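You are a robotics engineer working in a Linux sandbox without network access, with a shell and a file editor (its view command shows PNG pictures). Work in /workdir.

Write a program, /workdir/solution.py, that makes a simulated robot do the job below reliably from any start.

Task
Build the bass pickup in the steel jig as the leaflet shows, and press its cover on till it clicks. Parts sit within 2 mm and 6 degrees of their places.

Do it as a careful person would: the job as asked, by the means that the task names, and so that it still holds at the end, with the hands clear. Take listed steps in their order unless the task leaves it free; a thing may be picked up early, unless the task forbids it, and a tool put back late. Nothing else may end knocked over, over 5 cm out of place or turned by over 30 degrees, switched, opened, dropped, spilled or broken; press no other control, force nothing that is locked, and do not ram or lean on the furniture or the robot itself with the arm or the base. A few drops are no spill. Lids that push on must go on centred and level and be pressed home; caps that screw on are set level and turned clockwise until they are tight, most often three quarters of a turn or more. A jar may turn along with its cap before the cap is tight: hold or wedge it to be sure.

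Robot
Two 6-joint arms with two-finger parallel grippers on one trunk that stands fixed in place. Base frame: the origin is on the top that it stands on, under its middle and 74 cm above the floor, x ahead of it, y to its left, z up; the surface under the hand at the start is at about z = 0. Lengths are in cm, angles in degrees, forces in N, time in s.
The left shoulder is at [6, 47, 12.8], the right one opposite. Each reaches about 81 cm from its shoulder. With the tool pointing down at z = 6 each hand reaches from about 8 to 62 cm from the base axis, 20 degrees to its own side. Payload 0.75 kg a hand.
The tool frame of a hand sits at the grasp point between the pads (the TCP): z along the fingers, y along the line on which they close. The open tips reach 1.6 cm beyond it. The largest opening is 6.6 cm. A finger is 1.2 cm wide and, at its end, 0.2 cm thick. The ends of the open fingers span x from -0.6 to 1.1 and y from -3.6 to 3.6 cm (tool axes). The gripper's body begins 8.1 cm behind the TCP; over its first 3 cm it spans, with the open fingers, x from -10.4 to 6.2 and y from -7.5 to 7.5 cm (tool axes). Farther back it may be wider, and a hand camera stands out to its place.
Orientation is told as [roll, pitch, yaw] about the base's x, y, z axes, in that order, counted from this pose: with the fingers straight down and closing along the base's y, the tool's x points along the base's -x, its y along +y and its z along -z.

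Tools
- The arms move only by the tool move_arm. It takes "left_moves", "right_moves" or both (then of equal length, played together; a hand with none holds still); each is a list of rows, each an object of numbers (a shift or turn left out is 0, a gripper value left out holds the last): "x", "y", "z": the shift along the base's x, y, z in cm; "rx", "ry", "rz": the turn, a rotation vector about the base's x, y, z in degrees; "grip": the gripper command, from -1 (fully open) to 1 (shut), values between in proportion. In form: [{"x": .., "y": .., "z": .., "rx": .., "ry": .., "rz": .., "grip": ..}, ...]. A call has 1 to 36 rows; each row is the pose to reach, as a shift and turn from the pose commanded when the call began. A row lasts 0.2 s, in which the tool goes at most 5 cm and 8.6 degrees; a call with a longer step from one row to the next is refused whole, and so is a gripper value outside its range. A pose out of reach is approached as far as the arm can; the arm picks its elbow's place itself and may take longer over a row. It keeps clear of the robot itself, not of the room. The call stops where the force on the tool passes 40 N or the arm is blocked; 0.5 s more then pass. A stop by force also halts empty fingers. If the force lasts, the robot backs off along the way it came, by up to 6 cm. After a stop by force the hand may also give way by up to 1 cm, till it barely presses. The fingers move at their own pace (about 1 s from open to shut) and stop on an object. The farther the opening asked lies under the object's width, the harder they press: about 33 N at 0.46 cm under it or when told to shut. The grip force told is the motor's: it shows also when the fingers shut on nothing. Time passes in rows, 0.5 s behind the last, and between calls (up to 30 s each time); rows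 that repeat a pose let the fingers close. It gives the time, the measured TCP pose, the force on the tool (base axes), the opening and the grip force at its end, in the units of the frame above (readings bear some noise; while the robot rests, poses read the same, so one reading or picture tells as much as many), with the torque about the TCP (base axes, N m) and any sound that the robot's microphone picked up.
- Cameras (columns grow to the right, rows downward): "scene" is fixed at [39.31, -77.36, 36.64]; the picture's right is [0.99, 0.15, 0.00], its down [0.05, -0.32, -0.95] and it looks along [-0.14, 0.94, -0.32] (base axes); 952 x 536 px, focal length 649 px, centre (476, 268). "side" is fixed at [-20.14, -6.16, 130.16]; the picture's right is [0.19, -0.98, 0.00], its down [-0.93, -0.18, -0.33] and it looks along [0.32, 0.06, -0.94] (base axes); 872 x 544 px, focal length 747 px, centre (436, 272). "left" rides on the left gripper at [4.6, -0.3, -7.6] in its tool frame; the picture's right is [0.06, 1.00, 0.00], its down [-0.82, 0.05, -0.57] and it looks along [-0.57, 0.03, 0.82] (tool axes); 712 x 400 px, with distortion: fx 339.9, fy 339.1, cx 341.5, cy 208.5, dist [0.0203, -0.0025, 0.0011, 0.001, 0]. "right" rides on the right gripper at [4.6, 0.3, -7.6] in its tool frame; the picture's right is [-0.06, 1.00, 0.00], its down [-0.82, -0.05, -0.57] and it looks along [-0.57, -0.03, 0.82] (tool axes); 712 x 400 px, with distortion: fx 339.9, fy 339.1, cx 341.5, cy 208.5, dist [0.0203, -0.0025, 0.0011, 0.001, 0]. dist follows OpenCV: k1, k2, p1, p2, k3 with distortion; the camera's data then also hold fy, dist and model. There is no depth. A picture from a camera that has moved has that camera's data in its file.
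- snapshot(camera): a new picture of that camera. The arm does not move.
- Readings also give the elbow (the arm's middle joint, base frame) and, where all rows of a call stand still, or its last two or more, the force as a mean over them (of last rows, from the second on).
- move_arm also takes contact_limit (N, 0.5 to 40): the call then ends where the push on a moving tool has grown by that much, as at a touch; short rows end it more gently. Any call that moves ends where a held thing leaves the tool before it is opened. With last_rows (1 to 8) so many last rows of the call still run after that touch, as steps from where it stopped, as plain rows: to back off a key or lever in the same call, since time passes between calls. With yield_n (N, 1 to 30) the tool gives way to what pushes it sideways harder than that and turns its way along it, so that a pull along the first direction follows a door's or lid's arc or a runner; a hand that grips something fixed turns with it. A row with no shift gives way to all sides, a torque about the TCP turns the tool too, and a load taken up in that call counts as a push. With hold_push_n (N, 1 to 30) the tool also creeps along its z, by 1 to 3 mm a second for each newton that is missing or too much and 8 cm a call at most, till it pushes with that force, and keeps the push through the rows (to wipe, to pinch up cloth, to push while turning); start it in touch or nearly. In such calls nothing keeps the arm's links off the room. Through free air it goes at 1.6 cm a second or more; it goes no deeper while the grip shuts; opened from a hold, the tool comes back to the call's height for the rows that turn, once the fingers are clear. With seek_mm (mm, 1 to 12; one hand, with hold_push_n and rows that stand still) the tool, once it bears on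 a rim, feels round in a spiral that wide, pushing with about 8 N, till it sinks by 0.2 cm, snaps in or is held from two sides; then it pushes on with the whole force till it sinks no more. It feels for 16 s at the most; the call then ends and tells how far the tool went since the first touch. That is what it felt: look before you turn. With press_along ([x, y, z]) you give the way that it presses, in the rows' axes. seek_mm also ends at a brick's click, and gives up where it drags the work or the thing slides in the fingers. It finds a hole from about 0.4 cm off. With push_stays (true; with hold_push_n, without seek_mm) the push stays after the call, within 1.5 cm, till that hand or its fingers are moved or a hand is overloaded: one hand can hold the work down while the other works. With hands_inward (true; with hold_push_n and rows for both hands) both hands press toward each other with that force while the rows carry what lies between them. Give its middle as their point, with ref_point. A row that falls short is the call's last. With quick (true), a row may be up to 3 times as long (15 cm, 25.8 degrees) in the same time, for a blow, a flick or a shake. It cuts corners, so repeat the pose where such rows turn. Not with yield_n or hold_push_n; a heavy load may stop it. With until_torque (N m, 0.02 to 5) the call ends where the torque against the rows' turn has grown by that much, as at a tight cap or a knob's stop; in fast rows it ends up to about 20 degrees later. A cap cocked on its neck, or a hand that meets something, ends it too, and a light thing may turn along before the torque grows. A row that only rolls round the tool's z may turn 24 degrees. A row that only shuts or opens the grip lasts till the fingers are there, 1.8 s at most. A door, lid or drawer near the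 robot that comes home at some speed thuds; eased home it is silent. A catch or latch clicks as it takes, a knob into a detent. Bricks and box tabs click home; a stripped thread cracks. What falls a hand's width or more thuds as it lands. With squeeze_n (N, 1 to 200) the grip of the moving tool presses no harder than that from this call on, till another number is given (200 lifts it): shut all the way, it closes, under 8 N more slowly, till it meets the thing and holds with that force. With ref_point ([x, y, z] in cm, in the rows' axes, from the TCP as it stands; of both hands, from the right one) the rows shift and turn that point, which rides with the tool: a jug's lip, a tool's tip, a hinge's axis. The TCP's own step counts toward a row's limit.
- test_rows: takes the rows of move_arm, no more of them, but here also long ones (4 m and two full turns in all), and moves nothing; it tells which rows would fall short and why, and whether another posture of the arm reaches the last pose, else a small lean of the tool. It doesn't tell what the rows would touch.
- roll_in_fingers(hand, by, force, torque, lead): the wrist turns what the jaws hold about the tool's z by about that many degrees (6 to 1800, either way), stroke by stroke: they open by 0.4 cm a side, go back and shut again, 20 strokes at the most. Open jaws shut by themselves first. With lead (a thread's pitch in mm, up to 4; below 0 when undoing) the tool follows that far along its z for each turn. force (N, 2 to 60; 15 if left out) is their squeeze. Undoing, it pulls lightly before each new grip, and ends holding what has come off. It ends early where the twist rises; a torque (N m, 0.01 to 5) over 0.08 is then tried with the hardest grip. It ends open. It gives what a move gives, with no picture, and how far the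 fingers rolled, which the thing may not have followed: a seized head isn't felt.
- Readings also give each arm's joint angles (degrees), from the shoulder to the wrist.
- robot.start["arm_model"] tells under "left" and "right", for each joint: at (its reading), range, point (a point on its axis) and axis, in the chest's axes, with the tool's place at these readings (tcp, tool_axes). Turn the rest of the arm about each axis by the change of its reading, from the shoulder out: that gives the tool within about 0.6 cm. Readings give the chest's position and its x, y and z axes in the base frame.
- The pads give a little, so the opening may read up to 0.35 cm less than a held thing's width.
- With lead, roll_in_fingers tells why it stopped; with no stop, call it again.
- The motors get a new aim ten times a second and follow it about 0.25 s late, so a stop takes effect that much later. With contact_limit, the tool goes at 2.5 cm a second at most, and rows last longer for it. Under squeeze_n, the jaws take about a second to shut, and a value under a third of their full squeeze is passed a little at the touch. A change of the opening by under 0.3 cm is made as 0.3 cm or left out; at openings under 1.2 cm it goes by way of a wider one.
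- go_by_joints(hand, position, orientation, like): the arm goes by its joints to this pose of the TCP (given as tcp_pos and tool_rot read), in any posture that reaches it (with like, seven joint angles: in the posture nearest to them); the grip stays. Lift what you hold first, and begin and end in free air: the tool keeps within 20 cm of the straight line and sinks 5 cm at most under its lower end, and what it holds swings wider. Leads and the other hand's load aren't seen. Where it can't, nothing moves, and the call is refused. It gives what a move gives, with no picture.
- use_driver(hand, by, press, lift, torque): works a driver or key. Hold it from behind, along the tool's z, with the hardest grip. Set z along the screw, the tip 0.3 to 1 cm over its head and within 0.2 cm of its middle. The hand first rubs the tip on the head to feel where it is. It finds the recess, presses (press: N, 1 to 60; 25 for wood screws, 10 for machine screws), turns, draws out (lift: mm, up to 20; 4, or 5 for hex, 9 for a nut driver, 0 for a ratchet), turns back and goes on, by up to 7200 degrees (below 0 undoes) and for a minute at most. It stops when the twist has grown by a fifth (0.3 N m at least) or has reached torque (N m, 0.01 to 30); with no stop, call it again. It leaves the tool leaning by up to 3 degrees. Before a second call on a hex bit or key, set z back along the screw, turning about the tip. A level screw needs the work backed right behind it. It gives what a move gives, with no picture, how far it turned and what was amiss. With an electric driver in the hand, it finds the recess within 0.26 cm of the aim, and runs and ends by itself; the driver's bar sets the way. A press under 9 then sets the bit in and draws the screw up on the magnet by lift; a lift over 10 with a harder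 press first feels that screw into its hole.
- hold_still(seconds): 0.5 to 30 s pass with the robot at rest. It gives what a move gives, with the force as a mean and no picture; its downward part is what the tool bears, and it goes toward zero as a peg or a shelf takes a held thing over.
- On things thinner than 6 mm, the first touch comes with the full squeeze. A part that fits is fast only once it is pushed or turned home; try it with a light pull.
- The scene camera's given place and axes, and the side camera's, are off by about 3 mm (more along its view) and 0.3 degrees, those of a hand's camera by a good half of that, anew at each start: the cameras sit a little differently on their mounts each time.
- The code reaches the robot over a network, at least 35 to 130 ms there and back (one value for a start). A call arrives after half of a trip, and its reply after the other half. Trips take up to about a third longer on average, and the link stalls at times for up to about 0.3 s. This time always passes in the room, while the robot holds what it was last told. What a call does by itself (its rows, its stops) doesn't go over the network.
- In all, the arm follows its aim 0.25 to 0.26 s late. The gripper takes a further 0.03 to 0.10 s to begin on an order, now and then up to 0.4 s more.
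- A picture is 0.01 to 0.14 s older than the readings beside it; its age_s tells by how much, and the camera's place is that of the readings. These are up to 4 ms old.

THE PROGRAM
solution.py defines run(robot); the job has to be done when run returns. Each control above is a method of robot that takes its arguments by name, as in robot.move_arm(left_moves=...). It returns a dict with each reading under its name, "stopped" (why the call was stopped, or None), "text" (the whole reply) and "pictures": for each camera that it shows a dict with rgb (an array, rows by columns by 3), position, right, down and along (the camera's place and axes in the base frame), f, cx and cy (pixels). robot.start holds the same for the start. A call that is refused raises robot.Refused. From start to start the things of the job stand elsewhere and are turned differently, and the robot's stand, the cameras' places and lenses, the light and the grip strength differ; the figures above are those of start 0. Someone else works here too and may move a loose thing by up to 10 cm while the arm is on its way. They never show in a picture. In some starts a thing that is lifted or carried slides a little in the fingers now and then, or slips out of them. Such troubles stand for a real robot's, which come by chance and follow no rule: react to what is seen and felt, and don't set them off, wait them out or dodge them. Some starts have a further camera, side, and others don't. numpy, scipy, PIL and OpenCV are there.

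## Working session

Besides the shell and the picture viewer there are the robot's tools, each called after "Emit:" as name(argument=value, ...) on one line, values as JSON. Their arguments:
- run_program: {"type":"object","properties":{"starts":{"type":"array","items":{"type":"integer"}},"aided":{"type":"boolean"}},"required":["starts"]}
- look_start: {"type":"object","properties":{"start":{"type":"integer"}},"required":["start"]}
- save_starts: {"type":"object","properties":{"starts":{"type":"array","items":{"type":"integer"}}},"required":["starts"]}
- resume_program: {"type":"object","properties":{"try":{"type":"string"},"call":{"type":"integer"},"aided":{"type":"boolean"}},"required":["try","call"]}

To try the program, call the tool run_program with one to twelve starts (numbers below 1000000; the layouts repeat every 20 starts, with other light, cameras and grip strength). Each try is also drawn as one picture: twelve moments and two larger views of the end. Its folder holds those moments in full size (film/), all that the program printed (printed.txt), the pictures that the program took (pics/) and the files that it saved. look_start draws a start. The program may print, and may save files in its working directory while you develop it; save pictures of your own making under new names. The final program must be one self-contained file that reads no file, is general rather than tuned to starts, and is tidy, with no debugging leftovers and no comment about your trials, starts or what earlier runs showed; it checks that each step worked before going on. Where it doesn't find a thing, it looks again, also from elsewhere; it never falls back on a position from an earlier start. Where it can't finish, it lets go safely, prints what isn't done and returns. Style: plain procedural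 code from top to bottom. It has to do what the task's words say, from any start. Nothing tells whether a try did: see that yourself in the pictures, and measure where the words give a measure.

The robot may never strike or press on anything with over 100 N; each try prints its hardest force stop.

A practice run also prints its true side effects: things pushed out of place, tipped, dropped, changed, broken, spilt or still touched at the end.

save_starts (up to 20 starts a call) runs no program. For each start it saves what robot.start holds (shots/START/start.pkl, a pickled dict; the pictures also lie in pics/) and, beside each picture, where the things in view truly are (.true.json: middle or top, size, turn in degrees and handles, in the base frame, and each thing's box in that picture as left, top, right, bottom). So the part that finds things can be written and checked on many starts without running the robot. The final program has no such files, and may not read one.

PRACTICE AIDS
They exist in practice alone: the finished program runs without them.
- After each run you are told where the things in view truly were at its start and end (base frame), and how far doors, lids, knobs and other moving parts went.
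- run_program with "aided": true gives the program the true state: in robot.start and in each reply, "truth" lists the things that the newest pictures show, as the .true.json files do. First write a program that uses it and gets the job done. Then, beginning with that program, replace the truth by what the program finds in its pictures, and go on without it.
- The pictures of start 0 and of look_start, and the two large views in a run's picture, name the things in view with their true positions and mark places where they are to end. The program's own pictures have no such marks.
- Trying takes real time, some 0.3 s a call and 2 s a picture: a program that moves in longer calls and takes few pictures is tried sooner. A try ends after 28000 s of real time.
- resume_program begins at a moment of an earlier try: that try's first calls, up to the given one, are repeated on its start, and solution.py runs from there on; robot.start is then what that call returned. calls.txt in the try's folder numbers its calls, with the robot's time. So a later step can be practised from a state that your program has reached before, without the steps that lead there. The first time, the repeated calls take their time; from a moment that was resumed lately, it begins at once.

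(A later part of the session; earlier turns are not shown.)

```bash
cd /workdir; sed -n 1,520p prog.py
```

```text
"""Builds the bass pickup in its jig: base plate, two bars, two coils, eight poles, cover.

Lengths are in cm. A pose is a 4 x 4 matrix. A part's frame sits in the middle of its
underside, with x along its length and z up.
"""
import cv2
import numpy as np
from scipy.spatial.transform import Rotation

SIDE = {"left": 1, "right": -1}
TOOL_DOWN = np.diag([-1.0, 1.0, -1.0, 1.0])
UPPER_ARM, FOREARM, HAND, ELBOW_SET = 30.594, 30.0, 20.0, 11.31

state = {}
arms = {}


class Trouble(Exception):
    """A step did not go as planned."""


# ---------------------------------------------------------------- poses

def turn(axis, degrees):
    """Poses turned about axis 0, 1 or 2."""
    angle = np.radians(degrees)
    pose = np.tile(np.eye(4), np.shape(angle) + (1, 1))
    i, j = (axis + 1) % 3, (axis + 2) % 3
    pose[..., i, i] = pose[..., j, j] = np.cos(angle)
    pose[..., j, i] = np.sin(angle)
    pose[..., i, j] = -np.sin(angle)
    return pose


def shift(x=0.0, y=0.0, z=0.0):
    offset = np.stack(np.broadcast_arrays(x, y, z), -1)
    pose = np.tile(np.eye(4), offset.shape[:-1] + (1, 1))
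    pose[..., :3, 3] = offset
    return pose


def invert(pose):
    return np.linalg.inv(pose)


def apply(pose, points):
    return np.asarray(points) @ np.swapaxes(pose[..., :3, :3], -1, -2) + pose[..., None, :3, 3]


def from_twist(twist):
    """The pose for a shift and a rotation vector (radians)."""
    pose = shift(*twist[:3])
    pose[:3, :3] = cv2.Rodrigues(np.array(twist[3:], float))[0]
    return pose


def to_twist(pose):
    return np.concatenate([pose[..., :3, 3], Rotation.from_matrix(pose[..., :3, :3]).as_rotvec()], -1)


def heading(pose):
    return np.degrees(np.arctan2(pose[1, 0], pose[0, 0]))


def tilt(pose):
    return np.degrees(np.arccos(np.clip(pose[..., 2, 2], -1, 1)))


def unit(vector):
    return vector / (np.linalg.norm(vector, axis=-1, keepdims=True) + 1e-12)


def grid(*axes):
    return [a.ravel() for a in np.meshgrid(*axes, indexing="ij")]


# ---------------------------------------------------------------- arm model

def shoulder(hand):
    return shift(6, 47 * SIDE[hand], 12.8)


def forward(hand, q):
    """The tool pose that six joint angles give on an ideal arm."""
    q, sign = np.moveaxis(q, -1, 0), -SIDE[hand]
    return (shoulder(hand) @ turn(2, sign * q[0]) @ turn(1, q[1] + ELBOW_SET) @ shift(z=UPPER_ARM)
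            @ turn(1, q[2] - ELBOW_SET) @ shift(z=FOREARM) @ turn(2, sign * q[3]) @ turn(1, q[4])
            @ turn(2, sign * q[5]) @ shift(z=HAND))


def backward(hand, tool):
    """The joint angles of an ideal arm for a tool pose."""
    x, y, z = np.moveaxis(tool[..., :3, 3] - HAND * tool[..., :3, 2] - shoulder(hand)[:3, 3], -1, 0)
    bend = np.arccos(np.clip((x * x + y * y + z * z - UPPER_ARM ** 2 - FOREARM ** 2)
                             / (2 * UPPER_ARM * FOREARM), -1, 1))
    lean = np.arctan2(np.hypot(x, y), z) - np.arctan2(FOREARM * np.sin(bend), UPPER_ARM + FOREARM * np.cos(bend))
    waist, lean, bend = np.degrees([np.arctan2(y, x), lean, bend])
    wrist = turn(1, -lean - bend) @ turn(2, -waist) @ tool
    roll, spin = np.degrees([np.arctan2(wrist[..., 1, 2], wrist[..., 0, 2]),
                             np.arctan2(wrist[..., 2, 1], -wrist[..., 2, 0])])
    sign = -SIDE[hand]
    return np.stack([sign * waist, lean - ELBOW_SET, bend + ELBOW_SET, sign * roll, tilt(wrist), sign * spin], -1)


def weight_load(q):
    """How hard the arm's own weight loads the shoulder and the elbow (about 1 at work)."""
    elbow = np.sin(np.radians(q[..., 1] + q[..., 2]))
    return np.stack([0.92 * np.sin(np.radians(q[..., 1] + ELBOW_SET)) + 0.6 * elbow, elbow], -1)


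# What is unknown about each arm, with its likely size: six joint offsets and the bending of
# two joints (degrees), then the twists of the arm's foot and of its camera.
ARM_DOUBT = np.array([2, 1, 1, 3, 2, 4, 0.5, 0.5,
                      0.15, 0.15, 0.15, 0.002, 0.002, 0.002,
                      0.2, 0.2, 0.35, 0.004, 0.004, 0.004])


def joint_error(q, errors):
    error = errors[:6] + np.zeros_like(q)
    error[..., 1:3] += errors[6:8] * (weight_load(q) - 1)
    return error


def foot_error(hand, errors):
    return shoulder(hand) @ from_twist(errors[8:14]) @ invert(shoulder(hand))


def tool_pose(hand, q, errors=None):
    """Where the tool truly is when the joints read q."""
    errors = arms[hand]["errors"] if errors is None else errors
    return foot_error(hand, errors) @ forward(hand, q + joint_error(q, errors))


def joints_for(hand, tool):
    """What the joints read when the tool truly is at this pose."""
    errors = arms[hand]["errors"]
    q = backward(hand, invert(foot_error(hand, errors)) @ tool)
    return q - joint_error(q - errors[:6], errors)


def camera_mount(hand, errors=None):
    errors = arms[hand]["errors"] if errors is None else errors
    return arms[hand]["mount"] @ from_twist(errors[14:])


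def camera_pose(view):
    return tool_pose(view["hand"], view["q"]) @ camera_mount(view["hand"])


def jig_pose(place=None):
    x, y, yaw = state["jig"] if place is None else place
    return shift(x, y) @ turn(2, yaw)


def sighting_misses(values):
    """How far each sighting is, in its own doubt, from what a guess of the jig's place and the arms' errors gives."""
    misses = []
    for hand, errors in zip(SIDE, values[3:].reshape(2, -1)):
        to_camera = invert(camera_mount(hand, errors))
        for seen, weight in arms[hand]["finger sightings"]:
            misses.append(weight @ to_twist(invert(seen) @ to_camera))
        if arms[hand]["jig sightings"]:
            q, seen, weight = (np.array(column) for column in zip(*arms[hand]["jig sightings"]))
            expected = to_camera @ invert(tool_pose(hand, q, errors)) @ jig_pose(values[:3])
            misses.append((weight @ to_twist(invert(seen) @ expected)[..., None])[..., 0])
    return np.vstack(misses)


def calibrate():
    """Updates the jig's place and the errors of both arms, trusting a sighting the less the worse it fits."""
    values = np.concatenate([state["jig"]] + [arms[hand]["errors"] for hand in SIDE])
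    scale = np.concatenate([[30, 30, 100], ARM_DOUBT, ARM_DOUBT])
    for _ in range(2):
        misses = sighting_misses(values).ravel()
        slope = np.array([sighting_misses(values + step).ravel() - misses for step in np.diag(scale * 1e-5)]) / 1e-5
        astray, step = np.append([0, 0, 0], values[3:]) / scale, np.zeros(len(values))
        for _ in range(6):
            trust = np.repeat((1 + np.square(misses - step @ slope).reshape(-1, 6).sum(1) / 40) ** -0.5, 6)
            step = np.linalg.solve(slope * trust @ slope.T + np.eye(len(values)), slope * trust @ misses + astray)
        values = values - scale * step
    state["jig"] = values[:3]
    for hand, errors in zip(SIDE, values[3:].reshape(2, -1)):
        arms[hand]["errors"] = errors


# ---------------------------------------------------------------- motion

WIDEST = 6.6
SHOULDER = 1
JOINT_LOW = np.array([-65, -90, 24, -150, 12, -172])
JOINT_HIGH = np.array([76.4, 66, 170, 150, 123, 172])
FARTHEST_LOW, FARTHEST_HIGH = JOINT_LOW - 4, JOINT_HIGH + [0.4, 2, 4, 4, 2, 2]


def read_pose(hand):
    reply = state["reply"]
    pose = shift(*reply[hand + "_tcp_pos"])
    pose[:3, :3] = Rotation.from_euler("xyz", reply[hand + "_tool_rot"], degrees=True).as_matrix()
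    return pose @ TOOL_DOWN


def read_joints(hand):
    return backward(hand, read_pose(hand))


def read_opening(hand):
    return state["reply"][hand + "_gripper_width"]


def tool_now(hand):
    return tool_pose(hand, read_joints(hand))


def slack(q):
    """The command lead that just bears the arm's weight, and the further lead that friction takes up."""
    load = weight_load(q)[0]
    return np.array([0, -0.95 * load, -0.4, 0, 0, 0]), np.array([0.03, 0.45 + 0.5 * abs(load), 0.12, 0, 0, 0])


def as_row(start, pose):
    step = np.concatenate([pose[:3, 3] - start[:3, 3], np.degrees(to_twist(pose @ invert(start))[3:])])
    return dict(zip(("x", "y", "z", "rx", "ry", "rz"), map(float, step)))


def set_command(hand, q):
    """Commands the arm outright to q, close to where it stands, after which its commanded pose is known."""
    robot, pose = state["robot"], forward(hand, q)
    angles = Rotation.from_matrix((pose @ TOOL_DOWN)[:3, :3]).as_euler("xyz", degrees=True)
    try:
        state["reply"] = robot.go_by_joints(hand=hand, position=pose[:3, 3].tolist(), orientation=angles.tolist())
    except robot.Refused as refusal:
        print(refusal)
    arms[hand].update(command=q, lead=np.zeros(6), way=np.zeros(6))


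def back_off(hand):
    """Lifts the hand a little after a call that left its commanded pose unknown."""
    state["reply"] = state["robot"].move_arm(**{hand + "_moves": [{"z": z} for z in (1.0, 2.5, 4.0, 4.0)]})
    q = np.clip(read_joints(hand), JOINT_LOW, JOINT_HIGH - 1)
    set_command(hand, q + slack(q)[0])


def send(hand, commands, opening=None, **options):
    """Plays joint commands as rows of tool poses."""
    arm, poses = arms[hand], []
    start, last = forward(hand, arm["command"]), arm["command"]
    for command in np.minimum(commands, FARTHEST_HIGH + 0.15):
        path = forward(hand, np.linspace(last, command, 13))
        step = np.linalg.norm(to_twist(invert(path[:-1]) @ path[1:]).reshape(-1, 2, 3), axis=2)
        count = int(12 * (step / [4.5, 0.125]).max()) + 1
        poses += list(forward(hand, np.linspace(last, command, count + 1)[1:]))
        last = command
    while poses:
        rows = []
        for pose in poses[:36]:
            row = as_row(start, pose)
            if np.linalg.norm([row["rx"], row["ry"], row["rz"]]) > 80:
                break
            rows.append(row if opening is None else dict(row, grip=float(1 - 2 * min(opening, WIDEST) / WIDEST)))
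        reply = state["reply"] = state["robot"].move_arm(**{hand + "_moves": rows}, **options)
        start, poses = poses[len(rows) - 1], poses[len(rows):]
        if reply["stopped"] or "out of reach" in reply["text"] or \
                np.linalg.norm(read_pose(hand)[:3, 3] - start[:3, 3]) > 4:
            arm["refused"].append(read_joints(hand))
            back_off(hand)
            raise Trouble("the %s arm was stopped: %s" % (hand, reply["stopped"] or "it fell short"))
    arm["command"] = last


def follow(hand, path, opening=None, learn=0.5):
    """Moves through joint readings, leading each joint by its sag and friction.

    The move ends with a small shake of the shoulder's command, which lets the joints come to
    rest close to their aim. What they still miss is added to the lead.
    """
    arm, last, commands = arms[hand], read_joints(hand), []
    for q in path:
        arm["way"] = np.where(abs(q - last) > 0.02, np.sign(q - last), arm["way"] * [1, 0, 1, 1, 1, 1])
        sag, friction = slack(q)
        way = arm["way"][1]
        lead = sag + arm["lead"] + arm["way"] * friction + [0, arm["shoulder lead"][way], 0, 0, 0, 0]
        if way and not commands:
            commands.append(last + lead)
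        commands.append(q + lead)
        last = q
    rest, shake = commands[-1].copy(), np.array([0, 0.4, 0, 0, 0, 0])
    rest[1] = last[1] + sag[1]
    commands = commands + commands[-1:] if way else commands[:-1]
    send(hand, commands + [rest - shake, rest + shake, rest], opening)
    miss = learn * np.clip(last - read_joints(hand), -0.5, 0.5)
    arm["lead"] = np.clip(arm["lead"] + miss * [1, 0, 1, 1, 1, 1], -0.8, 0.8)
    if way:
        arm["shoulder lead"][way] = np.clip(arm["shoulder lead"][way] + miss[1], -1, 1)


def reachable(q):
    return np.all((q > FARTHEST_LOW) & (q < FARTHEST_HIGH), -1)


def glide(hand, goal, opening=None, pace=1.5, learn=0.5):
    """Moves the tool along a straight line and slows down toward its end."""
    start = tool_now(hand)
    twist = to_twist(invert(start) @ goal)
    count = int(max(np.linalg.norm(twist[:3]) / pace, np.linalg.norm(twist[3:]) / 0.08)) + 2
    shares = 1 - (1 - np.arange(1, count + 1) / count) ** 1.6
    path = joints_for(hand, np.array([start @ from_twist(twist * share) for share in shares]))
    if not reachable(path[-1]):
        raise Trouble("the %s arm cannot reach there" % hand)
    follow(hand, np.clip(path, FARTHEST_LOW, FARTHEST_HIGH), opening, learn)


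def gap(tools, tool, point):
    """How far a point that rides with the tool, and the tool's turn, are from where other poses put them."""
    moved = (tools - tool) @ np.append(point, 1)
    return np.concatenate([moved[..., :3], to_twist(tools @ invert(tool))[..., 3:]], -1)


def joint_step(hand, goal, point, still=()):
    """The turns of all but some still joints that bring a point of the tool to where the goal pose puts it."""
    q, weight = read_joints(hand), np.array([1, 1, 0.6, 2, 2, 4])
    tool, moves = tool_pose(hand, q), np.delete(np.eye(6), still, 0)
    slope = gap(tool_pose(hand, q + 0.01 * moves), tool, point) / 0.01 * weight
    return np.linalg.lstsq(slope.T, gap(goal, tool, point) * weight, rcond=None)[0] @ moves


def creep(hand, step, rows=1, learn=0):
    """Turns the joints by a small step, keeping the lead that they have now."""
    q, arm = read_joints(hand), arms[hand]
    sag, friction = slack(q)
    arm["lead"] = np.clip((arm["command"] - q - sag - arm["way"] * friction) * [1, 0, 1, 1, 1, 1], -0.8, 0.8)
    follow(hand, np.minimum(np.linspace(q, q + step, rows + 1)[1:], FARTHEST_HIGH), learn=learn)


def settle(hand, goal, point, across, upright, tries=2):
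    """Creeps until a point that rides with the tool is where the goal pose puts it.

    Small errors are left to the light joints, since the shoulder sticks. Returns the miss.
    """
    for attempt in range(tries + 1):
        miss = gap(goal, tool_now(hand), point)
        if attempt == tries or (np.hypot(*miss[:2]) + 3 * max(abs(miss[5]) - 0.004, 0) < across
                                and abs(miss[2]) < upright and np.hypot(*miss[3:5]) < 0.025):
            return miss
        step = joint_step(hand, goal, point)
        if abs(step[SHOULDER]) < 0.3:
            step = joint_step(hand, goal, point, [SHOULDER]) * (0.6 if np.linalg.norm(miss[:3]) < 0.12 else 0.8)
        creep(hand, np.clip(step, -3, 3), learn=0.5 if step[SHOULDER] else 0)


def dip(hand, goal, learn=0.0):
    """Lowers the tool straight down to a pose, with each joint led by what it needs while it slides that way."""
    if joints_for(hand, goal)[SHOULDER] < read_joints(hand)[SHOULDER] - 0.15:
        glide(hand, shift(z=0.6) @ goal)
    arm, depth = arms[hand], max(tool_now(hand)[2, 3] - goal[2, 3], 0)
    path = joints_for(hand, shift(z=np.linspace(depth, 0, int(depth / 0.25) + 2)) @ goal)
    if not reachable(path[-1]):
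        raise Trouble("the %s arm cannot reach there" % hand)
    sag, friction = slack(path[-1])
    arm["way"] = np.sign(path[-1] - read_joints(hand))
    lead = sag + friction * [arm["way"][0], 1, 1, 0, 0, 0] + arm["dip lead"]
    send(hand, [*path, path[-1]] + lead)
    arm["dip lead"] = np.clip(arm["dip lead"] + learn * np.clip(path[-1] - read_joints(hand), -0.4, 0.4), -0.8, 0.8)


def set_opening(hand, opening, rows=4, **options):
    send(hand, [arms[hand]["command"]] * rows, opening, **options)


def wake(robot):
    """Sets up what is known at the outset and takes command of both arms."""
    state.clear()
    state.update(robot=robot, reply=robot.start, working="left", things=[], built=[], boards=[], tried=[],
                 offset=np.eye(4), leaflet=(MAP_X[-1], MAP_Y[0], MAP_Y[-1]))
    for hand in SIDE:
        arms[hand] = {"errors": np.zeros(len(ARM_DOUBT)), "shoulder lead": {-1: -0.2, 0: 0.0, 1: -0.1},
                      "dip lead": np.array([0, -0.14, 0.33, 0.07, -0.21, -0.08]),
                      "mount": invert(read_pose(hand)) @ picture_pose(robot.start["pictures"][hand]),
                      "finger sightings": [], "jig sightings": [], "refused": [],
                      "table tone": np.array([-0.24, -0.2, 4.7])}
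    for hand in SIDE:
        q = read_joints(hand)
        set_command(hand, q + slack(q)[0])


# ---------------------------------------------------------------- edge models
# An edge point is a row of position, direction, shade and side. Outlines run anticlockwise.
# The shade tells which side of the edge is darker, the side from where alone it shows.

INSIDE, OUTSIDE = 1, -1


def edge_line(start, end, count, shade=0, side=0):
    start, end = np.array(start, float), np.array(end, float)
    share = (np.arange(count)[:, None] + 0.5) / count
    return np.c_[start + (end - start) * share, np.tile([*unit(end - start), shade, side], (count, 1))]


def edge_sides(x, y, z, half_x, half_y, count, shade=0, side=0):
    return np.vstack([edge_line([x - sign * half_x, y - sign * half_y, z], [x + sign * half_x, y - sign * half_y, z],
                                count, shade, side) for sign in (1, -1)])


def edge_ends(x, y, z, half_x, half_y, count, shade=0, side=0):
    return np.vstack([edge_line([x + sign * half_x, y - sign * half_y, z], [x + sign * half_x, y + sign * half_y, z],
                                count, shade, side) for sign in (1, -1)])


def edge_rectangle(z, half_x, half_y, corner, spacing=0.45, shade=0, side=0):
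    return np.vstack([edge_sides(0, 0, z, half_x - corner, half_y, int(2 * half_x / spacing) + 2, shade, side),
                      edge_ends(0, 0, z, half_x, half_y - corner, int(2 * half_y / spacing) + 2, shade, side)])


def edge_circle(x, y, z, radius, count, shade=0, side=0):
    angle = np.arange(count) * 2 * np.pi / count
    return np.c_[x + radius * np.cos(angle), y + radius * np.sin(angle), np.full(count, z),
                 -np.sin(angle), np.cos(angle), np.tile([0, shade, side], (count, 1))]


def block(x, y, half_x, half_y, bottom, top):
    return [x - half_x, y - half_y, bottom, x + half_x, y + half_y, top]


def model(edges, blocks, slips=()):
    """A shape: its edges, the blocks that hide edges, and the shifts by which a fit of it may go astray."""
    return {"edges": np.vstack(edges), "blocks": np.array(blocks, float).reshape(-1, 6), "slips": slips}


def lengthwise(*steps):
    return shift(np.outer(steps, [1, -1]).ravel())


ROWS = (1.175, -1.175)
HOLES = (-2.7, -0.9, 0.9, 2.7)
PINS = (-4.05, 4.05)
FLOOR, DECK, LEDGE = 0.27, 0.65, 1.05
SIZE = {"jig": (14.4, 9.0, 2.0), "plate": (9.2, 4.6, LEDGE), "bar": (6.0, 1.2, 0.8), "coil": (9.0, 2.2, 1.3),
        "upright coil": (9.0, 1.3, 2.2), "upturned coil": (9.0, 2.2, 1.3), "pole": (0.95, 0.95, 1.8),
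        "lying pole": (1.8, 0.95, 0.95), "cover": (9.7, 5.1, 2.3)}
COIL_OUTLINE = [edge_sides(0, 0, 1.27, 3.9, 1.097, 20), edge_ends(0, 0, 1.27, 4.5, 0.55, 7),
                edge_rectangle(0, 4.5, 1.1, 0.55, 0.9, side=OUTSIDE)]
MODELS = {
    "jig": model([edge_rectangle(2, 7.2, 4.49, 0.4, 0.6), edge_rectangle(2, 4.745, 2.447, 0.2, shade=INSIDE)],
                 [block(0, 0, 7.2, 4.5, 0, 1.7)]),
    "plate": model([edge_ends(0, 0, LEDGE, 4.6, 2.05, 12), edge_sides(0, 0, DECK, 3.2, 2.3, 18),
                    edge_ends(0, 0, LEDGE, 3.42, 2.05, 16, INSIDE),
                    edge_ends(0, 0, DECK, 3.42, 2.05, 10, OUTSIDE, INSIDE),
                    edge_rectangle(0, 4.6, 2.3, 0.3, 0.9, side=OUTSIDE)]
                   + [edge_sides(x, 0, LEDGE, 0.35, 2.3, 4) for x in (-4.0, 4.0)]
                   + [edge_ends(0, y, DECK - 0.07, 3.035, 0.5, 4, INSIDE, INSIDE) for y in ROWS]
                   + [edge_ends(0, y, FLOOR, 3.035, 0.5, 4, OUTSIDE, INSIDE) for y in ROWS]
                   + [edge_sides(0, y, FLOOR, 2.8, 0.63, 10, OUTSIDE, INSIDE) for y in ROWS]
                   + [edge_sides(0, y, DECK, 2.8, 0.725, 10, INSIDE) for y in ROWS]
                   + [edge_circle(x, y, LEDGE, 0.15, 20, INSIDE, OUTSIDE) for x in PINS for y in ROWS],
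                   [block(0, 0, 4.6, 2.3, 0, FLOOR), block(0, 0, 4.6, 0.44, 0, DECK)]
                   + [block(0, y, 4.6, 0.195, 0, DECK) for y in (-2.105, 2.105)]
                   + [block(x, 0, 0.59, 2.3, 0, LEDGE) for x in (-4.01, 4.01)]
                   + [block(x, y, 0.15, 0.15, 0, 1.8) for x in PINS for y in ROWS], lengthwise(0.2, 0.6, 1.2)),
    "bar": model([edge_sides(0, 0, 0.8, 2.8, 0.6, 18), edge_ends(0, 0, 0.8, 3, 0.5, 7),
                  edge_rectangle(0, 3, 0.6, 0.1, side=OUTSIDE)], [block(0, 0, 3, 0.6, 0, 0.8)],
                 lengthwise(0.2, 0.4, 0.6, 0.8, 1.0, 1.2)),
    "coil": model(COIL_OUTLINE + [edge_circle(x, 0, 1.3, 0.57, 14, INSIDE, OUTSIDE) for x in HOLES]
                  + [edge_circle(x, 0, 1.22, 0.49, 12, INSIDE, INSIDE) for x in HOLES]
                  + [edge_circle(x, 0, 1.3, 0.182, 8) for x in PINS],
                  [block(0, 0, 4.5, 1.1, 0, 1.2)], lengthwise(0.2, 0.4, 0.9, 1.8)),
    "upturned coil": model(COIL_OUTLINE + [edge_circle(x, 0, 1.3, 0.5, 24) for x in HOLES],
                           [block(0, 0, 4.5, 1.1, 0, 1.2)], lengthwise(0.2, 0.4, 0.9, 1.8)),
    "upright coil": model([edge_sides(0, 0, 2.2, 3.9, 0.65, 14, side=INSIDE),
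                           edge_sides(0, 0, 2.1, 3.9, 0.55, 14, OUTSIDE), edge_ends(0, 0, 1.1, 4.42, 0.45, 10),
                           edge_sides(0, 0, 0, 3.9, 0.65, 14, side=OUTSIDE)],
                          [block(0, 0, 3.7, 0.65, 0, 2.05)], lengthwise(0.3, 0.6, 1.0)),
    "pole": model([edge_circle(0, 0, 1.8, 0.41, 24)], [block(0, 0, 0.42, 0.42, 0, 1.8)]),
    "lying pole": model([edge_rectangle(0.475, 0.9, 0.475, 0.1)], [block(0, 0, 0.9, 0.475, 0, 0.95)]),
    "cover": model([edge_rectangle(2.3, 4.85, 2.55, 0.35), edge_rectangle(0, 4.85, 2.55, 0.35, 0.7, side=OUTSIDE)]
                   + [edge_circle(x, y, 2.3, 0.535, 12, INSIDE) for x in HOLES for y in ROWS],
                   [block(0, 0, 4.85, 2.55, 0, 2.3)], lengthwise(0.2, 1.8)),
}
POLE_TOP = model([edge_circle(0, 0, 1.8, 0.41, 32), edge_circle(0, 0, 1.735, 0.475, 24, side=INSIDE)], [])
HELD_POLE = model([POLE_TOP["edges"], edge_circle(0, 0, 0.065, 0.475, 40, side=OUTSIDE)]
                  + [edge_line([0, y, 0.15], [0, y, 0.9], 4) for y in (-0.475, 0.475)], [])

# The corners of a fingertip and the ways in which the finger's edges run up from them, in the
# tool frame, for the finger on the +y side of a shut gripper.
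TIP_FRONT, TIP_BACK = np.array([0.84, 0.0, 1.6]), np.array([-0.125, 0.0, 1.6])
UP_FRONT, UP_BACK = np.array([0.205, 0.416, -1.0]), np.array([-0.348, 0.093, -1.0])
TIP_THICKNESS = np.array([0.0, 0.296, 0.0])
PINCH = (TIP_FRONT + TIP_BACK) / 2


def on_finger(points, opening, side):
    return (np.asarray(points) + [0, opening / 2, 0]) * [1, side, 1]


def finger_model(opening):
    lines = ((TIP_FRONT + TIP_THICKNESS + 3 * UP_FRONT, TIP_FRONT + TIP_THICKNESS + 0.3 * UP_FRONT, 14),
             (0.85 * TIP_FRONT + 0.15 * TIP_BACK, 0.15 * TIP_FRONT + 0.85 * TIP_BACK, 8),
             (TIP_BACK + 0.3 * UP_BACK, TIP_BACK + 3 * UP_BACK, 14))
    return model([edge_line(*on_finger(ends, opening, side), count, side)
                  for *ends, count in lines for side in (1, -1)], [])


def block_corners(box):
    return np.stack(grid(box[[0, 3]], box[[1, 4]], box[[2, 5]]), 1)


# ---------------------------------------------------------------- pictures

def picture_pose(picture):
    pose = shift(*picture["position"])
    left, _, right = np.linalg.svd(np.c_[picture["right"], picture["down"], picture["along"]])
    pose[:3, :3] = left @ right
    return pose


def project(view, points):
    """The pixels of points given in the camera's frame."""
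    depth = np.maximum(points[..., 2], 0.3)
    x, y = points[..., 0] / depth, points[..., 1] / depth
    k1, k2, p1, p2, k3 = view["dist"]
    r = np.minimum(x * x + y * y, 3)
    grow = 1 + r * (k1 + r * (k2 + r * k3))
```

```bash
cd /workdir; sed -n 520,1010p prog.py
```

```text
    grow = 1 + r * (k1 + r * (k2 + r * k3))
    return np.stack([x * grow + 2 * p1 * x * y + p2 * (r + 2 * x * x),
                     y * grow + p1 * (r + 2 * y * y) + 2 * p2 * x * y], -1) * view["focal"] + view["centre"]


def without(view, outlines, margin):
    """The view with the hulls of some point sets (in the camera's frame) masked out."""
    covered = np.zeros_like(view["free"])
    for points in outlines:
        cv2.fillConvexPoly(covered, cv2.convexHull(np.round(project(view, points)).astype(np.int32)), 1)
    covered = cv2.dilate(covered, cv2.getStructuringElement(cv2.MORPH_ELLIPSE, (2 * margin + 1,) * 2))
    return dict(view, free=view["free"] & (1 - covered))


def make_view(hand, picture):
    opening, image = read_opening(hand), picture["rgb"].astype(np.float32)
    smooth = cv2.blur(image, (1, 3))
    view = {"hand": hand, "q": read_joints(hand), "opening": opening, "image": image, "cache": {},
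            "grain": np.median(np.linalg.norm(smooth[:, 2:] - smooth[:, :-2], axis=2)),
            "focal": np.array([picture["f"], picture.get("fy", picture["f"])]),
            "centre": np.array([picture["cx"], picture["cy"]]), "dist": picture.get("dist", np.zeros(5)),
            "free": np.ones(picture["rgb"].shape[:2], np.uint8)}
    blade = [TIP_FRONT, TIP_BACK, TIP_FRONT + TIP_THICKNESS, TIP_FRONT + TIP_THICKNESS + 6 * UP_FRONT,
             TIP_BACK + 7 * UP_BACK, TIP_FRONT + 7 * UP_FRONT * [1, 0.22, 1]]
    carriage = [[2.8, 0.55, -4.5], [2.8, 3.2, -4.5], [2.0, 0.45, -3.6], [0.5, 0.6, -6.5], [0.5, 3.2, -6.5]]
    to_camera = invert(camera_mount(hand))
    return without(view, [apply(to_camera, on_finger(points, opening, side))
                          for points in (blade, carriage) for side in (1, -1)], 4)


def look(hand):
    return make_view(hand, state["robot"].snapshot(camera=hand)["pictures"][hand])


def hidden(blocks, points, eye):
    """Which points lie behind one of the blocks, seen from the eye."""
    if not len(blocks):
        return np.zeros(len(points), bool)
    ray = eye - points
    ray = np.where(abs(ray) < 1e-9, 1e-9, ray)
    low, high = (blocks[:, None, :3] + 0.035 - points) / ray, (blocks[:, None, 3:] - 0.035 - points) / ray
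    enter, leave = np.minimum(low, high).max(2), np.maximum(low, high).min(2)
    return ((leave > np.maximum(enter, 0)) & (enter < 1)).any(0)


def edges_in_view(view, shape, pose):
    """The edge points of a shape that face the camera, with their pixels and directions there."""
    edges, eye = shape["edges"], invert(pose)[:3, 3]
    edges = edges[edges[:, 7] * np.cross(edges[:, 3:6], eye - edges[:, :3])[:, 2] >= 0]
    edges = edges[~hidden(shape["blocks"], edges[:, :3], eye)]
    if "screen" in view:
        camera, blocks = view["screen"]
        edges = edges[~hidden(blocks, apply(camera @ pose, edges[:, :3]), camera[:3, 3])]
    pixels = project(view, apply(pose, edges[:, :3]))
    return edges, pixels, unit(project(view, apply(pose, edges[:, :3] + 0.01 * edges[:, 3:6])) - pixels)


def is_free(view, pixels):
    height, width = view["free"].shape
    x, y = np.moveaxis(np.round(pixels).astype(int), -1, 0)
    inside = (x > 2) & (x < width - 3) & (y > 2) & (y < height - 3)
    return inside & (view["free"][np.clip(y, 0, height - 1), np.clip(x, 0, width - 1)] > 0)


def measure_edges(view, shape, pose, reach):
    """Looks across each edge of a shape for the picture's edge: points, normals, offsets, contrasts."""
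    edges, pixels, along = edges_in_view(view, shape, pose)
    keep = is_free(view, pixels)
    edges, pixels, along = edges[keep], pixels[keep], along[keep]
    normal = np.c_[-along[:, 1], along[:, 0]]
    if not len(edges):
        return edges[:, :3], normal, np.zeros(0), np.zeros(0)
    steps = np.arange(-reach - 1.5, reach + 1.6, 0.5)
    profile = sum(cv2.remap(view["image"], ((pixels + side * along)[:, None] + steps[:, None] * normal[:, None])
                            .astype(np.float32), None, cv2.INTER_CUBIC, borderMode=cv2.BORDER_REPLICATE)
                  for side in (-1, 0, 1)) / 3
    change, steps = profile[:, 3:] - profile[:, :-3], (steps[3:] + steps[:-3]) / 2
    contrast = np.maximum(np.linalg.norm(change, axis=2) - 1.4 * view["grain"], 0)
    contrast /= profile.mean((1, 2))[:, None] + 30
    contrast[edges[:, 6:7] * change.sum(2) < 0] = 0
    middle = contrast[:, 1:-1]
    peaks = (middle >= contrast[:, :-2]) & (middle > contrast[:, 2:]) & (middle > 0.015)
    score = peaks * np.sqrt(middle) * np.exp(-0.5 * (steps[1:-1] / (0.6 * reach)) ** 2)
    best, index = score.argmax(1) + 1, np.arange(len(edges))
    before, at, after = (contrast[index, best + k] for k in (-1, 0, 1))
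    offset = steps[best] + np.clip(0.25 * (before - after) / np.minimum(before - 2 * at + after, -1e-9), -0.5, 0.5)
    return edges[:, :3], normal, offset, np.where(score.max(1) > 0, at, 0)


def edge_slopes(view, shape, pose, reach):
    """For each edge point in view: how its offset in the picture changes with the pose, that offset, its contrast."""
    points, normal, offset, contrast = measure_edges(view, shape, pose, reach)
    seen = apply(pose, points)
    pull = normal * view["focal"] / seen[:, 2:]
    pull = np.c_[pull, -(pull * seen[:, :2]).sum(1) / seen[:, 2]] @ pose[:3, :3]
    return np.c_[pull, np.cross(points, pull), offset, contrast]


def fit(view, shape, pose, doubt, pivot=(0, 0, 0), reaches=(6, 4, 3, 2, 2), others=()):
    """Fits a shape's pose in the camera's frame to the edges in a view, and in others given with their cameras' poses.

    doubt is the likely error of the given pose, as a twist about a pivot in the shape's frame. The result
    tells the pose, how many edge points were in view and which share of them the pictures bear out.
    """
    expected, views, lever = pose, [(view, np.eye(4)), *others], np.eye(6)
    lever[:3, 3:] = np.cross(np.eye(3), pivot).T
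    prior = lever.T @ np.diag(1 / np.square(doubt)) @ lever
    for reach in reaches:
        rows = np.vstack([edge_slopes(each, shape, frame @ pose, reach) for each, frame in views])
        slope, offset, contrast = rows[:, :6], rows[:, 6], rows[:, 7]
        step, astray = np.zeros(6), to_twist(invert(expected) @ pose)
        for scale in (0.5 * reach, 0.3 * reach, max(0.2 * reach, 0.5)):
            weight = np.minimum(contrast / 0.15, 1) / (1 + ((offset - slope @ step) / scale) ** 2) ** 2
            knowledge = (slope.T * weight) @ slope + prior
            step = np.linalg.solve(knowledge, slope.T @ (weight * offset) - prior @ astray)
        pose = pose @ from_twist(step)
    agree = np.minimum(contrast / 0.05, 1) * (abs(offset - slope @ step) < 0.8)
    return {"pose": pose, "count": len(rows), "share": agree.sum() / max(len(rows), 1), "knowledge": knowledge}


def edge_maps(view):
    """How near each pixel is to an edge, for eight directions of the edge."""
    if "edges" not in view["cache"]:
        image = cv2.GaussianBlur(view["image"], (0, 0), 1.0)
        dx, dy = cv2.Sobel(image, -1, 1, 0) / 8, cv2.Sobel(image, -1, 0, 1) / 8
        xx, xy, yy = (dx * dx).sum(2), (dx * dy).sum(2), (dy * dy).sum(2)
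        contrast = np.sqrt(xx + yy) / (cv2.GaussianBlur(image.mean(2), (0, 0), 3) + 30)
        strength, angle = np.clip((contrast - 0.012) / 0.05, 0, 1), 0.5 * np.arctan2(2 * xy, xx - yy)
        view["cache"]["edges"] = np.array([
            cv2.GaussianBlur(cv2.dilate((strength * np.cos(angle - k * np.pi / 8) ** 8).astype(np.float32),
                                        np.ones((3, 3))), (0, 0), 1.2) for k in range(8)])
    return view["cache"]["edges"]


def slide(view, shape, poses, radius, count):
    """Slides each pose across the picture and returns the few that match its edges best."""
    maps, found = edge_maps(view), []
    steps = np.arange(-radius, radius + 1, 2)
    offsets = np.stack(grid(steps, steps), 1)
    for pose in poses:
        _, pixels, along = edges_in_view(view, shape, pose)
        direction = np.round(np.arctan2(-along[:, 0], along[:, 1]) / (np.pi / 8)).astype(int) % 8
        moved = np.round(pixels[:, None] + offsets).astype(int)
        free = is_free(view, moved)
        moved *= free[..., None]
        score = (maps[direction[:, None], moved[..., 1], moved[..., 0]] * free).sum(0)
        score = (score / (free.sum(0) + 0.2 * len(pixels) + 0.1)).astype(np.float32).reshape(len(steps), -1)
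        peaks = np.flatnonzero(score == cv2.dilate(score, np.ones((5, 5))))
        for k in peaks[np.argsort(-score.ravel()[peaks])[:2]]:
            sideways = np.append(offsets[k] / view["focal"] * pose[2, 3], 0)
            found.append((score.ravel()[k], shift(*sideways) @ pose))
    return [pose for _, pose in sorted(found, key=lambda entry: -entry[0])[:count]]


def merit(match):
    return match["share"] * match["count"] / (match["count"] + 10)


def is_borne_out(match, kind, share, in_view):
    """Whether a fit had enough of a part's edges in view, and the pictures bear out enough of these."""
    return match["share"] > share and match["count"] > in_view * len(MODELS[kind]["edges"])


def unslipped(view, shape, match, doubt, pivot=(0, 0, 0)):
    """A fit, or a clearly better one a little way off: a long shape's sides match wherever its ends are."""
    rivals = [fit(view, shape, match["pose"] @ slip, doubt, pivot, (4, 3, 2, 2)) for slip in shape["slips"]]
    return max([match] + [rival for rival in rivals if merit(rival) > 1.05 * merit(match)], key=merit)


def locate(view, shape, poses, doubt, radius, count=4, pivot=(0, 0, 0)):
    """The best fit of a shape near any of some guessed poses."""
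    fits = [fit(view, shape, pose, doubt, pivot, (4, 3, 2, 2)) for pose in slide(view, shape, poses, radius, count)]
    return unslipped(view, shape, max(fits, key=merit), doubt, pivot)


def track(view, shape, poses, doubt, radius, pivot=(0, 0, 0)):
    """The fit of a shape at the first pose, unless one farther off is clearly better."""
    near = fit(view, shape, poses[0], doubt, pivot)
    far = locate(view, shape, poses, doubt, radius, 3, pivot)
    return far if merit(far) > 1.1 * merit(near) else near


# ---------------------------------------------------------------- finding things

CELL = 0.25
MAP_X, MAP_Y = np.arange(-6, 64, CELL), np.arange(-52, 52, CELL)
BOARD, RACK = 0.9, 1.6
LEAFLET_LEAN = 0.65
GREY = 0.27, 0.17
COLOUR = {"jig": "steel", "plate": "red", "cover": "pale", "coil": "dull", "bar": "dull", "upright coil": "copper"}
NEEDED = {"cover": 1, "plate": 1, "coil": 2, "bar": 2, "pole": 8}
ROUNDED = ("pole", "lying pole", "upright coil")
HALF_TURN = turn(2, 180)


def colours(view):
    """Masks of the kinds of surface in a view, judged against the table's green. Glare counts as grey."""
    if "colours" not in view["cache"]:
        smooth = cv2.GaussianBlur(view["image"], (0, 0), 1.0)
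        logs = np.log(smooth + 6)
        tone = np.dstack([logs[..., 0] - logs[..., 1], logs[..., 2] - logs[..., 1], logs[..., 1]])
        table = (tone[..., 0] < -0.03) & (tone[..., 0] + tone[..., 1] < -0.27) & (view["free"] > 0)
        if table.sum() > 4000:
            arms[view["hand"]]["table tone"] = np.median(tone[table], 0)
        red, blue, light = np.moveaxis(tone - arms[view["hand"]]["table tone"], -1, 0)
        red[np.median(smooth, 2) > 232], blue[smooth[..., 2] > 245] = GREY
        grey = (blue > 0.09) & (red > 0.1) & (red < 0.45)
        view["cache"]["colours"] = {
            "wood": (red > 0.42) & (red < 0.66) & (blue < 0.06) & (blue > -0.25),
            "red": (red > 0.72) & (blue > -0.27),
            "copper": (red > 0.6) & (blue < -0.2),
            "steel": grey & (light > -0.3),
            "polished": (abs(red - GREY[0]) < 0.11) & (blue > 0.04) & (light > -1),
            "dull": (grey & (light < 0.45)) | ((light < -0.9) & (red > 0.1)),
            "pale": (red > 0.17) & (red < 0.42) & (blue > -0.15) & (light > 0.1)}
    return view["cache"]["colours"]


def top_view(view, colour, height):
    """A map of a level plane: 1 where it shows that colour, -1 where another, 0 where it is not seen."""
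    x, y = grid(MAP_X, MAP_Y)
    seen = apply(invert(camera_pose(view)), np.c_[x, y, np.full(len(x), height)])
    pixels = project(view, seen)
    pixels[(seen[:, 2] < 3) | (np.linalg.norm(seen, axis=1) > 48)] = -9
    signs = ((colours(view)[colour] * 2.0 - 1) * view["free"]).astype(np.float32)
    return cv2.remap(signs, pixels.reshape(len(MAP_X), -1, 2).astype(np.float32), None, cv2.INTER_LINEAR)


def on_plane(view, pixels, height):
    """Where the rays through some pixels meet a level plane."""
    camera = camera_pose(view)
    matrix = np.array([[view["focal"][0], 0, view["centre"][0]], [0, view["focal"][1], view["centre"][1]], [0, 0, 1]])
    flat = cv2.undistortPoints(np.reshape(pixels, (-1, 1, 2)).astype(float), matrix, np.array(view["dist"], float))
    rays = np.c_[flat[:, 0], np.ones(len(flat))] @ camera[:3, :3].T
    return camera[:3, 3] + rays * (height - camera[2, 3]) / np.minimum(rays[:, 2:], -1e-3)


def on_table(x, y):
    """Whether a place is clear of the leaflet and of the robot's own mast and feet."""
    foot, right, left = state["leaflet"]
    return (((x < foot - 0.5) | ((x < foot + 10) & ((y < right) | (y > left))))
            & (np.hypot(x, y) > 6.5) & (np.hypot(x - 6, abs(y) - 47) > 11.5))


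def rectangles(view, kind, count, level):
    """The places and headings at which a patch of a part's colour and outline shows best."""
    length, width, height = SIZE[kind]
    plane = top_view(view, COLOUR[kind], level + {"jig": 0, "bar": RACK}.get(kind, 0.6) + height)
    plane *= on_table(MAP_X[:, None], MAP_Y)
    rows, columns = np.nonzero(plane > 0.5)
    if len(rows) * CELL ** 2 < 0.3 * length * width:
        return []
    reach = int(length / 2 / CELL) + 10
    top, left = max(rows.min() - reach, 0), max(columns.min() - reach, 0)
    plane = plane[top:rows.max() + reach, left:columns.max() + reach]
    x, y = np.mgrid[-reach:reach + 1, -reach:reach + 1] * CELL
    yaws, scores = np.arange(0, 180, 7.5), []
    for angle in np.radians(yaws):
        beyond = np.maximum(abs(x * np.cos(angle) + y * np.sin(angle)) - length / 2,
                            abs(y * np.cos(angle) - x * np.sin(angle)) - width / 2)
        inside, around = beyond < 0, (beyond > 0.2) & (beyond < 0.8)
        kernel = 0.6 * inside / inside.sum() - 0.4 * around / around.sum()
        scores.append(cv2.filter2D(plane, -1, kernel.astype(np.float32), borderType=cv2.BORDER_CONSTANT))
    best, yaw = np.max(scores, 0), yaws[np.argmax(scores, 0)]
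    peaks = np.argwhere((best == cv2.dilate(best, np.ones((9, 9)))) & (best > 0.42))
    peaks = sorted(peaks, key=lambda peak: -best[tuple(peak)])[:count]
    return [(MAP_X[top + i], MAP_Y[left + j], yaw[i, j]) for i, j in peaks]


def resting_poses(kind, x, y, yaw, level):
    """The ways in which a part may lie there: flat, or tipped over an edge."""
    flat = {"jig": (0,), "bar": (0, BOARD, RACK)}.get(kind, (0, BOARD))
    tips = (-30, -14, 14, 30) if level or kind == "coil" else (-13, 13) if kind in ("plate", "cover") else ()
    middle = SIZE[kind][2] / 2
    return [shift(x, y, level + z + middle) @ lean @ turn(2, yaw + twist) @ shift(z=-middle)
            for z, lean in [(z, np.eye(4)) for z in flat] + [(0.8, turn(axis, tip)) for axis in (0, 1) for tip in tips]
            for twist in (-4, 0, 4)]


def spread_of(kind, match):
    """How far a fitted pose may be off: by the fit itself and, the farther away, by the arm's errors."""
    eye = invert(match["pose"])[:3, 3]
    length, angle = 0.02 + 0.0003 * eye @ eye, 0.0001 * eye @ eye
    spread = np.linalg.inv(match["knowledge"]) + np.diag([length] * 3 + [angle] * 3) ** 2
    if kind in ROUNDED:
        sight = unit(eye - [0, 0, SIZE[kind][2]])
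        spread[:3, :3] += 0.4 * np.outer(sight, sight)
    return spread


def colour_shares(view, kind, pose, colour=None):
    """How much of a part's top at this pose has a colour, by default its own, and how much of what lies around it."""
    length, width, height = SIZE[kind]
    inside = edge_rectangle(DECK if kind == "plate" else height, length / 2 - 0.3, width / 2 - 0.3, 0.2)
    around = edge_rectangle(height, length / 2 + 0.8, width / 2 + 0.8, 0.2)
    shares = []
    for points in (inside, around):
        pixels = project(view, apply(pose, points[:, :3]))
        x, y = np.round(pixels[is_free(view, pixels)]).astype(int).T
        shares.append(colours(view)[colour or COLOUR[kind]][y, x].sum() / max(len(x), 1))
    return shares


def ground(point, margin=0):
    """The height of the table or of a board at a place, or within a margin of it."""
    near = [np.all(abs(invert(pose) @ [*point[:2], 0, 1])[:2] < half + margin) for pose, half in state["boards"]]
    return BOARD if any(near) else 0


def spot_parts(view, kind, level=0):
    """The fits of all parts of a kind that show clearly in a view, on the table or at a level over it."""
    to_camera, found = invert(camera_pose(view)), []
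    for x, y, yaw in rectangles(view, kind, 4 if COLOUR[kind] == "dull" else 2, level):
        poses = [to_camera @ pose for pose in resting_poses(kind, x, y, yaw, level)]
        radius = int(np.clip(550 / poses[0][2, 3], 14, 44))
        lean = 0.01 if kind == "bar" and not level else 0.25
        match = locate(view, MODELS[kind], poses, [1, 1, 0.8, lean, lean, 0.2], radius, 6, (0, 0, SIZE[kind][2]))
        inside, around = colour_shares(view, kind, match["pose"])
        if is_borne_out(match, kind, 0.72 if kind == "bar" else 0.62, 0.35) \
                and inside > 0.75 and around < (0.7 if level else 0.45):
            found.append(match)
    return found


def spot_poles(view, level=None):
    """The kinds and fits of the poles in a view: patches of polished steel, round if one stands, oblong if it lies.

    A pole that is known to rest at some level may show less cleanly.
    """
    to_camera, found, known = invert(camera_pose(view)), [], level is not None
    mask = cv2.morphologyEx(colours(view)["polished"] * view["free"], cv2.MORPH_OPEN, np.ones((3, 3)))
    _, labels, stats, middles = cv2.connectedComponentsWithStats(mask)
    cut_off = labels[cv2.erode(view["free"], np.ones((5, 5)), borderValue=0) == 0]
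    for label in np.setdiff1d(np.flatnonzero((stats[:, 4] > 30) & (stats[:, 4] < 4000)), cut_off):
        rows, columns = np.nonzero(labels == label)
        fullness = len(rows) / (4 * np.pi * np.sqrt(np.linalg.det(np.cov(rows, columns) + np.eye(2) / 12)))
        light = view["image"][rows, columns].mean(1)
        glints = np.percentile(light, 90) > min(1.3 * np.median(light), 245)
        for kind, top, (shortest, longest) in (("pole", 1.8, (0.33, 0.6)), ("lying pole", 0.7, (0.8, 1.25))):
            base = level if known else ground(on_plane(view, middles[label], top + BOARD / 2)[0])
            points = on_plane(view, np.c_[columns, rows], base + top)[:, :2]
            spreads, axes = np.linalg.eigh(np.cov(points.T))
            narrow, wide = 2 * np.sqrt(abs(spreads))
            clean = fullness > 0.84 if known else fullness > 0.925 and (glints or kind == "pole")
            if clean and 0.3 < narrow < 0.57 and shortest < wide < longest:
                yaw = 0 if kind == "pole" else np.degrees(np.arctan2(axes[1, 1], axes[0, 1]))
                found.append((kind, {"pose": to_camera @ shift(*points.mean(0), base) @ turn(2, yaw), "share": fullness,
                                     "count": len(rows), "knowledge": np.diag([30.0, 30, 30, 100, 100, 20]) ** 2}))
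    return found


def middle_of(thing):
    return (thing["pose"] @ [0, 0, SIZE[thing["kind"]][2] / 2, 1])[:3]


def covers(thing, point, margin):
    """Whether a point lies over a thing's outline."""
    local = invert(thing["pose"]) @ [*point[:2], middle_of(thing)[2], 1]
    return np.all(abs(local[:2]) < np.array(SIZE[thing["kind"]][:2]) / 2 + margin)


def forget(thing):
    state["things"] = [other for other in state["things"] if other is not thing]


def part_of(kind):
    """The kind of part, whichever way up it is."""
    return kind.split()[-1]


def loose(kind):
    return [thing for thing in state["things"] if part_of(thing["kind"]) == part_of(kind)]


def update(thing, pose, spread):
    """Merges a new measurement into what is known of a thing, or starts afresh if the two disagree."""
    if pose[:3, 0] @ thing["pose"][:3, 0] < 0:
        flip = np.diag([-1.0, -1, 1] * 2)
        pose, spread = pose @ HALF_TURN, flip @ spread @ flip
    change = to_twist(invert(thing["pose"]) @ pose)
    weight = np.linalg.inv(thing["spread"] + spread)
    gain = thing["spread"] @ weight
    if change @ weight @ change < 30:
        pose = thing["pose"] @ from_twist(gain @ change)
        spread = (np.eye(6) - gain) @ thing["spread"] + np.diag([0.04] * 3 + [0.004] * 3) ** 2
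    thing.update(pose=pose, spread=spread)
    for twin in loose(thing["kind"]):
        if twin is not thing and covers(thing, middle_of(twin), 0.1):
            forget(twin)


def missing(kind):
    return NEEDED[kind] - sum(built == kind for built, _ in state["built"])


def over_jig(point, margin):
    return covers({"kind": "jig", "pose": jig_pose()}, point, margin)


def is_sought(kind):
    """Whether to look for this kind of part. A coil is taken to stand on its edge only if one is lacking."""
    return missing("coil") > len(loose(kind)) if kind == "upright coil" else missing(kind)


def could_be_loose(thing):
    """Whether a find rests on the table or a board, off the jig, and is not just a patch on a longer part."""
    kind, middle = thing["kind"], middle_of(thing)
    longer = [other for other in state["things"]
              if part_of(other["kind"]) != part_of(kind) and SIZE[other["kind"]][0] > SIZE[kind][0]]
    return (-0.8 < middle[2] - SIZE[kind][2] / 2 < ground(middle, 3) + 1.6 and on_table(*middle[:2])
            and not over_jig(middle, 0.2) and not any(covers(other, middle, 0) for other in longer))


def note_find(view, kind, match, skip):
    """Adds a part that shows in a view to the list of things, or merges it with the one that is known there."""
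    new = {"kind": kind, "pose": camera_pose(view) @ match["pose"], "spread": spread_of(kind, match),
           "merit": merit(match)}
    if not could_be_loose(new):
        return
    old = next((thing for thing in loose(kind) if covers(thing, middle_of(new), 0.6)), None)
    if old is None or (old is not skip and old["kind"] != kind):
        forget(old)
        state["things"].append(new)
    elif old is not skip and new["merit"] > 0.8 * old["merit"]:
        update(old, new["pose"], new["spread"])
        old["merit"] = max(old["merit"], new["merit"])


def notice(views, skip=None):
    """Notes the loose parts that show in some views, but leaves what is known of one thing alone."""
    for sought in (*NEEDED, "upright coil"):
        for view in views if is_sought(sought) else ():
            finds = spot_poles(view) if sought == "pole" else [(sought, match) for match in spot_parts(view, sought)]
            for kind, match in finds:
                note_find(view, kind, match, skip)


def map_table(views):
    """Finds the two boards and the foot of the leaflet that leans behind the jig."""
    square = np.ones((5, 5), np.uint8)
    bright = [np.maximum(top_view(view, "steel", 0), top_view(view, "pale", 0)) > 0.5 for view in views]
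    paper = sum(cv2.morphologyEx(plane.astype(np.uint8), cv2.MORPH_OPEN, square) for plane in bright) > 0
    paper[MAP_X < state["jig"][0] + 8] = False
    rows = np.flatnonzero(paper[:, abs(MAP_Y - state["jig"][1]) < 9].sum(1) * CELL > 8)
    if len(rows):
        edge = MAP_Y[paper[rows[0]:rows[0] + 8].any(0) & (abs(MAP_Y - state["jig"][1]) < 32)]
        state["leaflet"] = MAP_X[rows[0]] - CELL, edge.min() - 0.5, edge.max() + 0.5
    planes = np.array([top_view(view, "wood", BOARD) for view in views])
    wood = ((planes > 0.5).sum(0) > 0.4 * (planes != 0).sum(0)) & (MAP_X < state["leaflet"][0])[:, None]
    wood = cv2.morphologyEx(cv2.morphologyEx(wood.astype(np.uint8), cv2.MORPH_OPEN, square), cv2.MORPH_CLOSE, square)
    state["boards"] = []
    for side in (1, -1):
        rows, columns = np.nonzero(wood * ((MAP_Y - state["jig"][1]) * side > 0))
        if len(rows) * CELL ** 2 > 50:
            middle, size, yaw = cv2.minAreaRect(np.c_[MAP_X[rows], MAP_Y[columns]].astype(np.float32))
            state["boards"].append((shift(*middle) @ turn(2, yaw), np.array(size) / 2 + CELL / 2))


def weight_of(match, length, angle):
    spread = np.linalg.inv(match["knowledge"]) + np.diag([length] * 3 + [angle] * 3) ** 2
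    return np.linalg.cholesky(np.linalg.inv(spread)).T


def sight_fingers(views):
    """Measures how the camera sits on the hand, from the fingers' outline against the brightest of some views."""
    hand, image = views[0]["hand"], np.max([view["image"] for view in views], 0)
    view = dict(views[0], image=image, free=np.ones_like(views[0]["free"]))
    match = max((fit(view, finger_model(view["opening"]), guess @ invert(arms[hand]["mount"]),
                     [0.3, 0.3, 0.4, 0.005, 0.005, 0.005], reaches=(14, 10, 6, 4, 3, 2, 2))
                 for guess in shift(*grid([-0.3, 0, 0.3], [-0.25, 0, 0.25]))), key=merit)
    if match["share"] > 0.75:
        arms[hand]["finger sightings"] = [(match["pose"], weight_of(match, 0.012, 0.01))]
        arms[hand]["errors"][14:] = to_twist(invert(match["pose"] @ arms[hand]["mount"]))


def sight_jig(view):
    """Looks for the empty jig in a view and, if it shows, improves the calibration with it."""
    for match in sorted(spot_parts(view, "jig"), key=merit)[-1:]:
        pose = camera_pose(view) @ match["pose"]
        if abs(pose[2, 3]) > 3 or tilt(pose) > 12:
            return False
        if "jig" not in state:
            state["jig"] = np.array([pose[0, 3], pose[1, 3], heading(pose) % 180])
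        if np.linalg.norm(pose[:2, 3] - state["jig"][:2]) > 7:
            return False
        if pose[:3, 0] @ jig_pose()[:3, 0] < 0:
            match = fit(view, MODELS["jig"], match["pose"] @ HALF_TURN, [1, 1, 1, 0.2, 0.2, 0.2], reaches=(2, 2))
        arms[view["hand"]]["jig sightings"].append((view["q"], match["pose"], weight_of(match, 0.03, 0.002)))
        calibrate()
        return True
    return False
```

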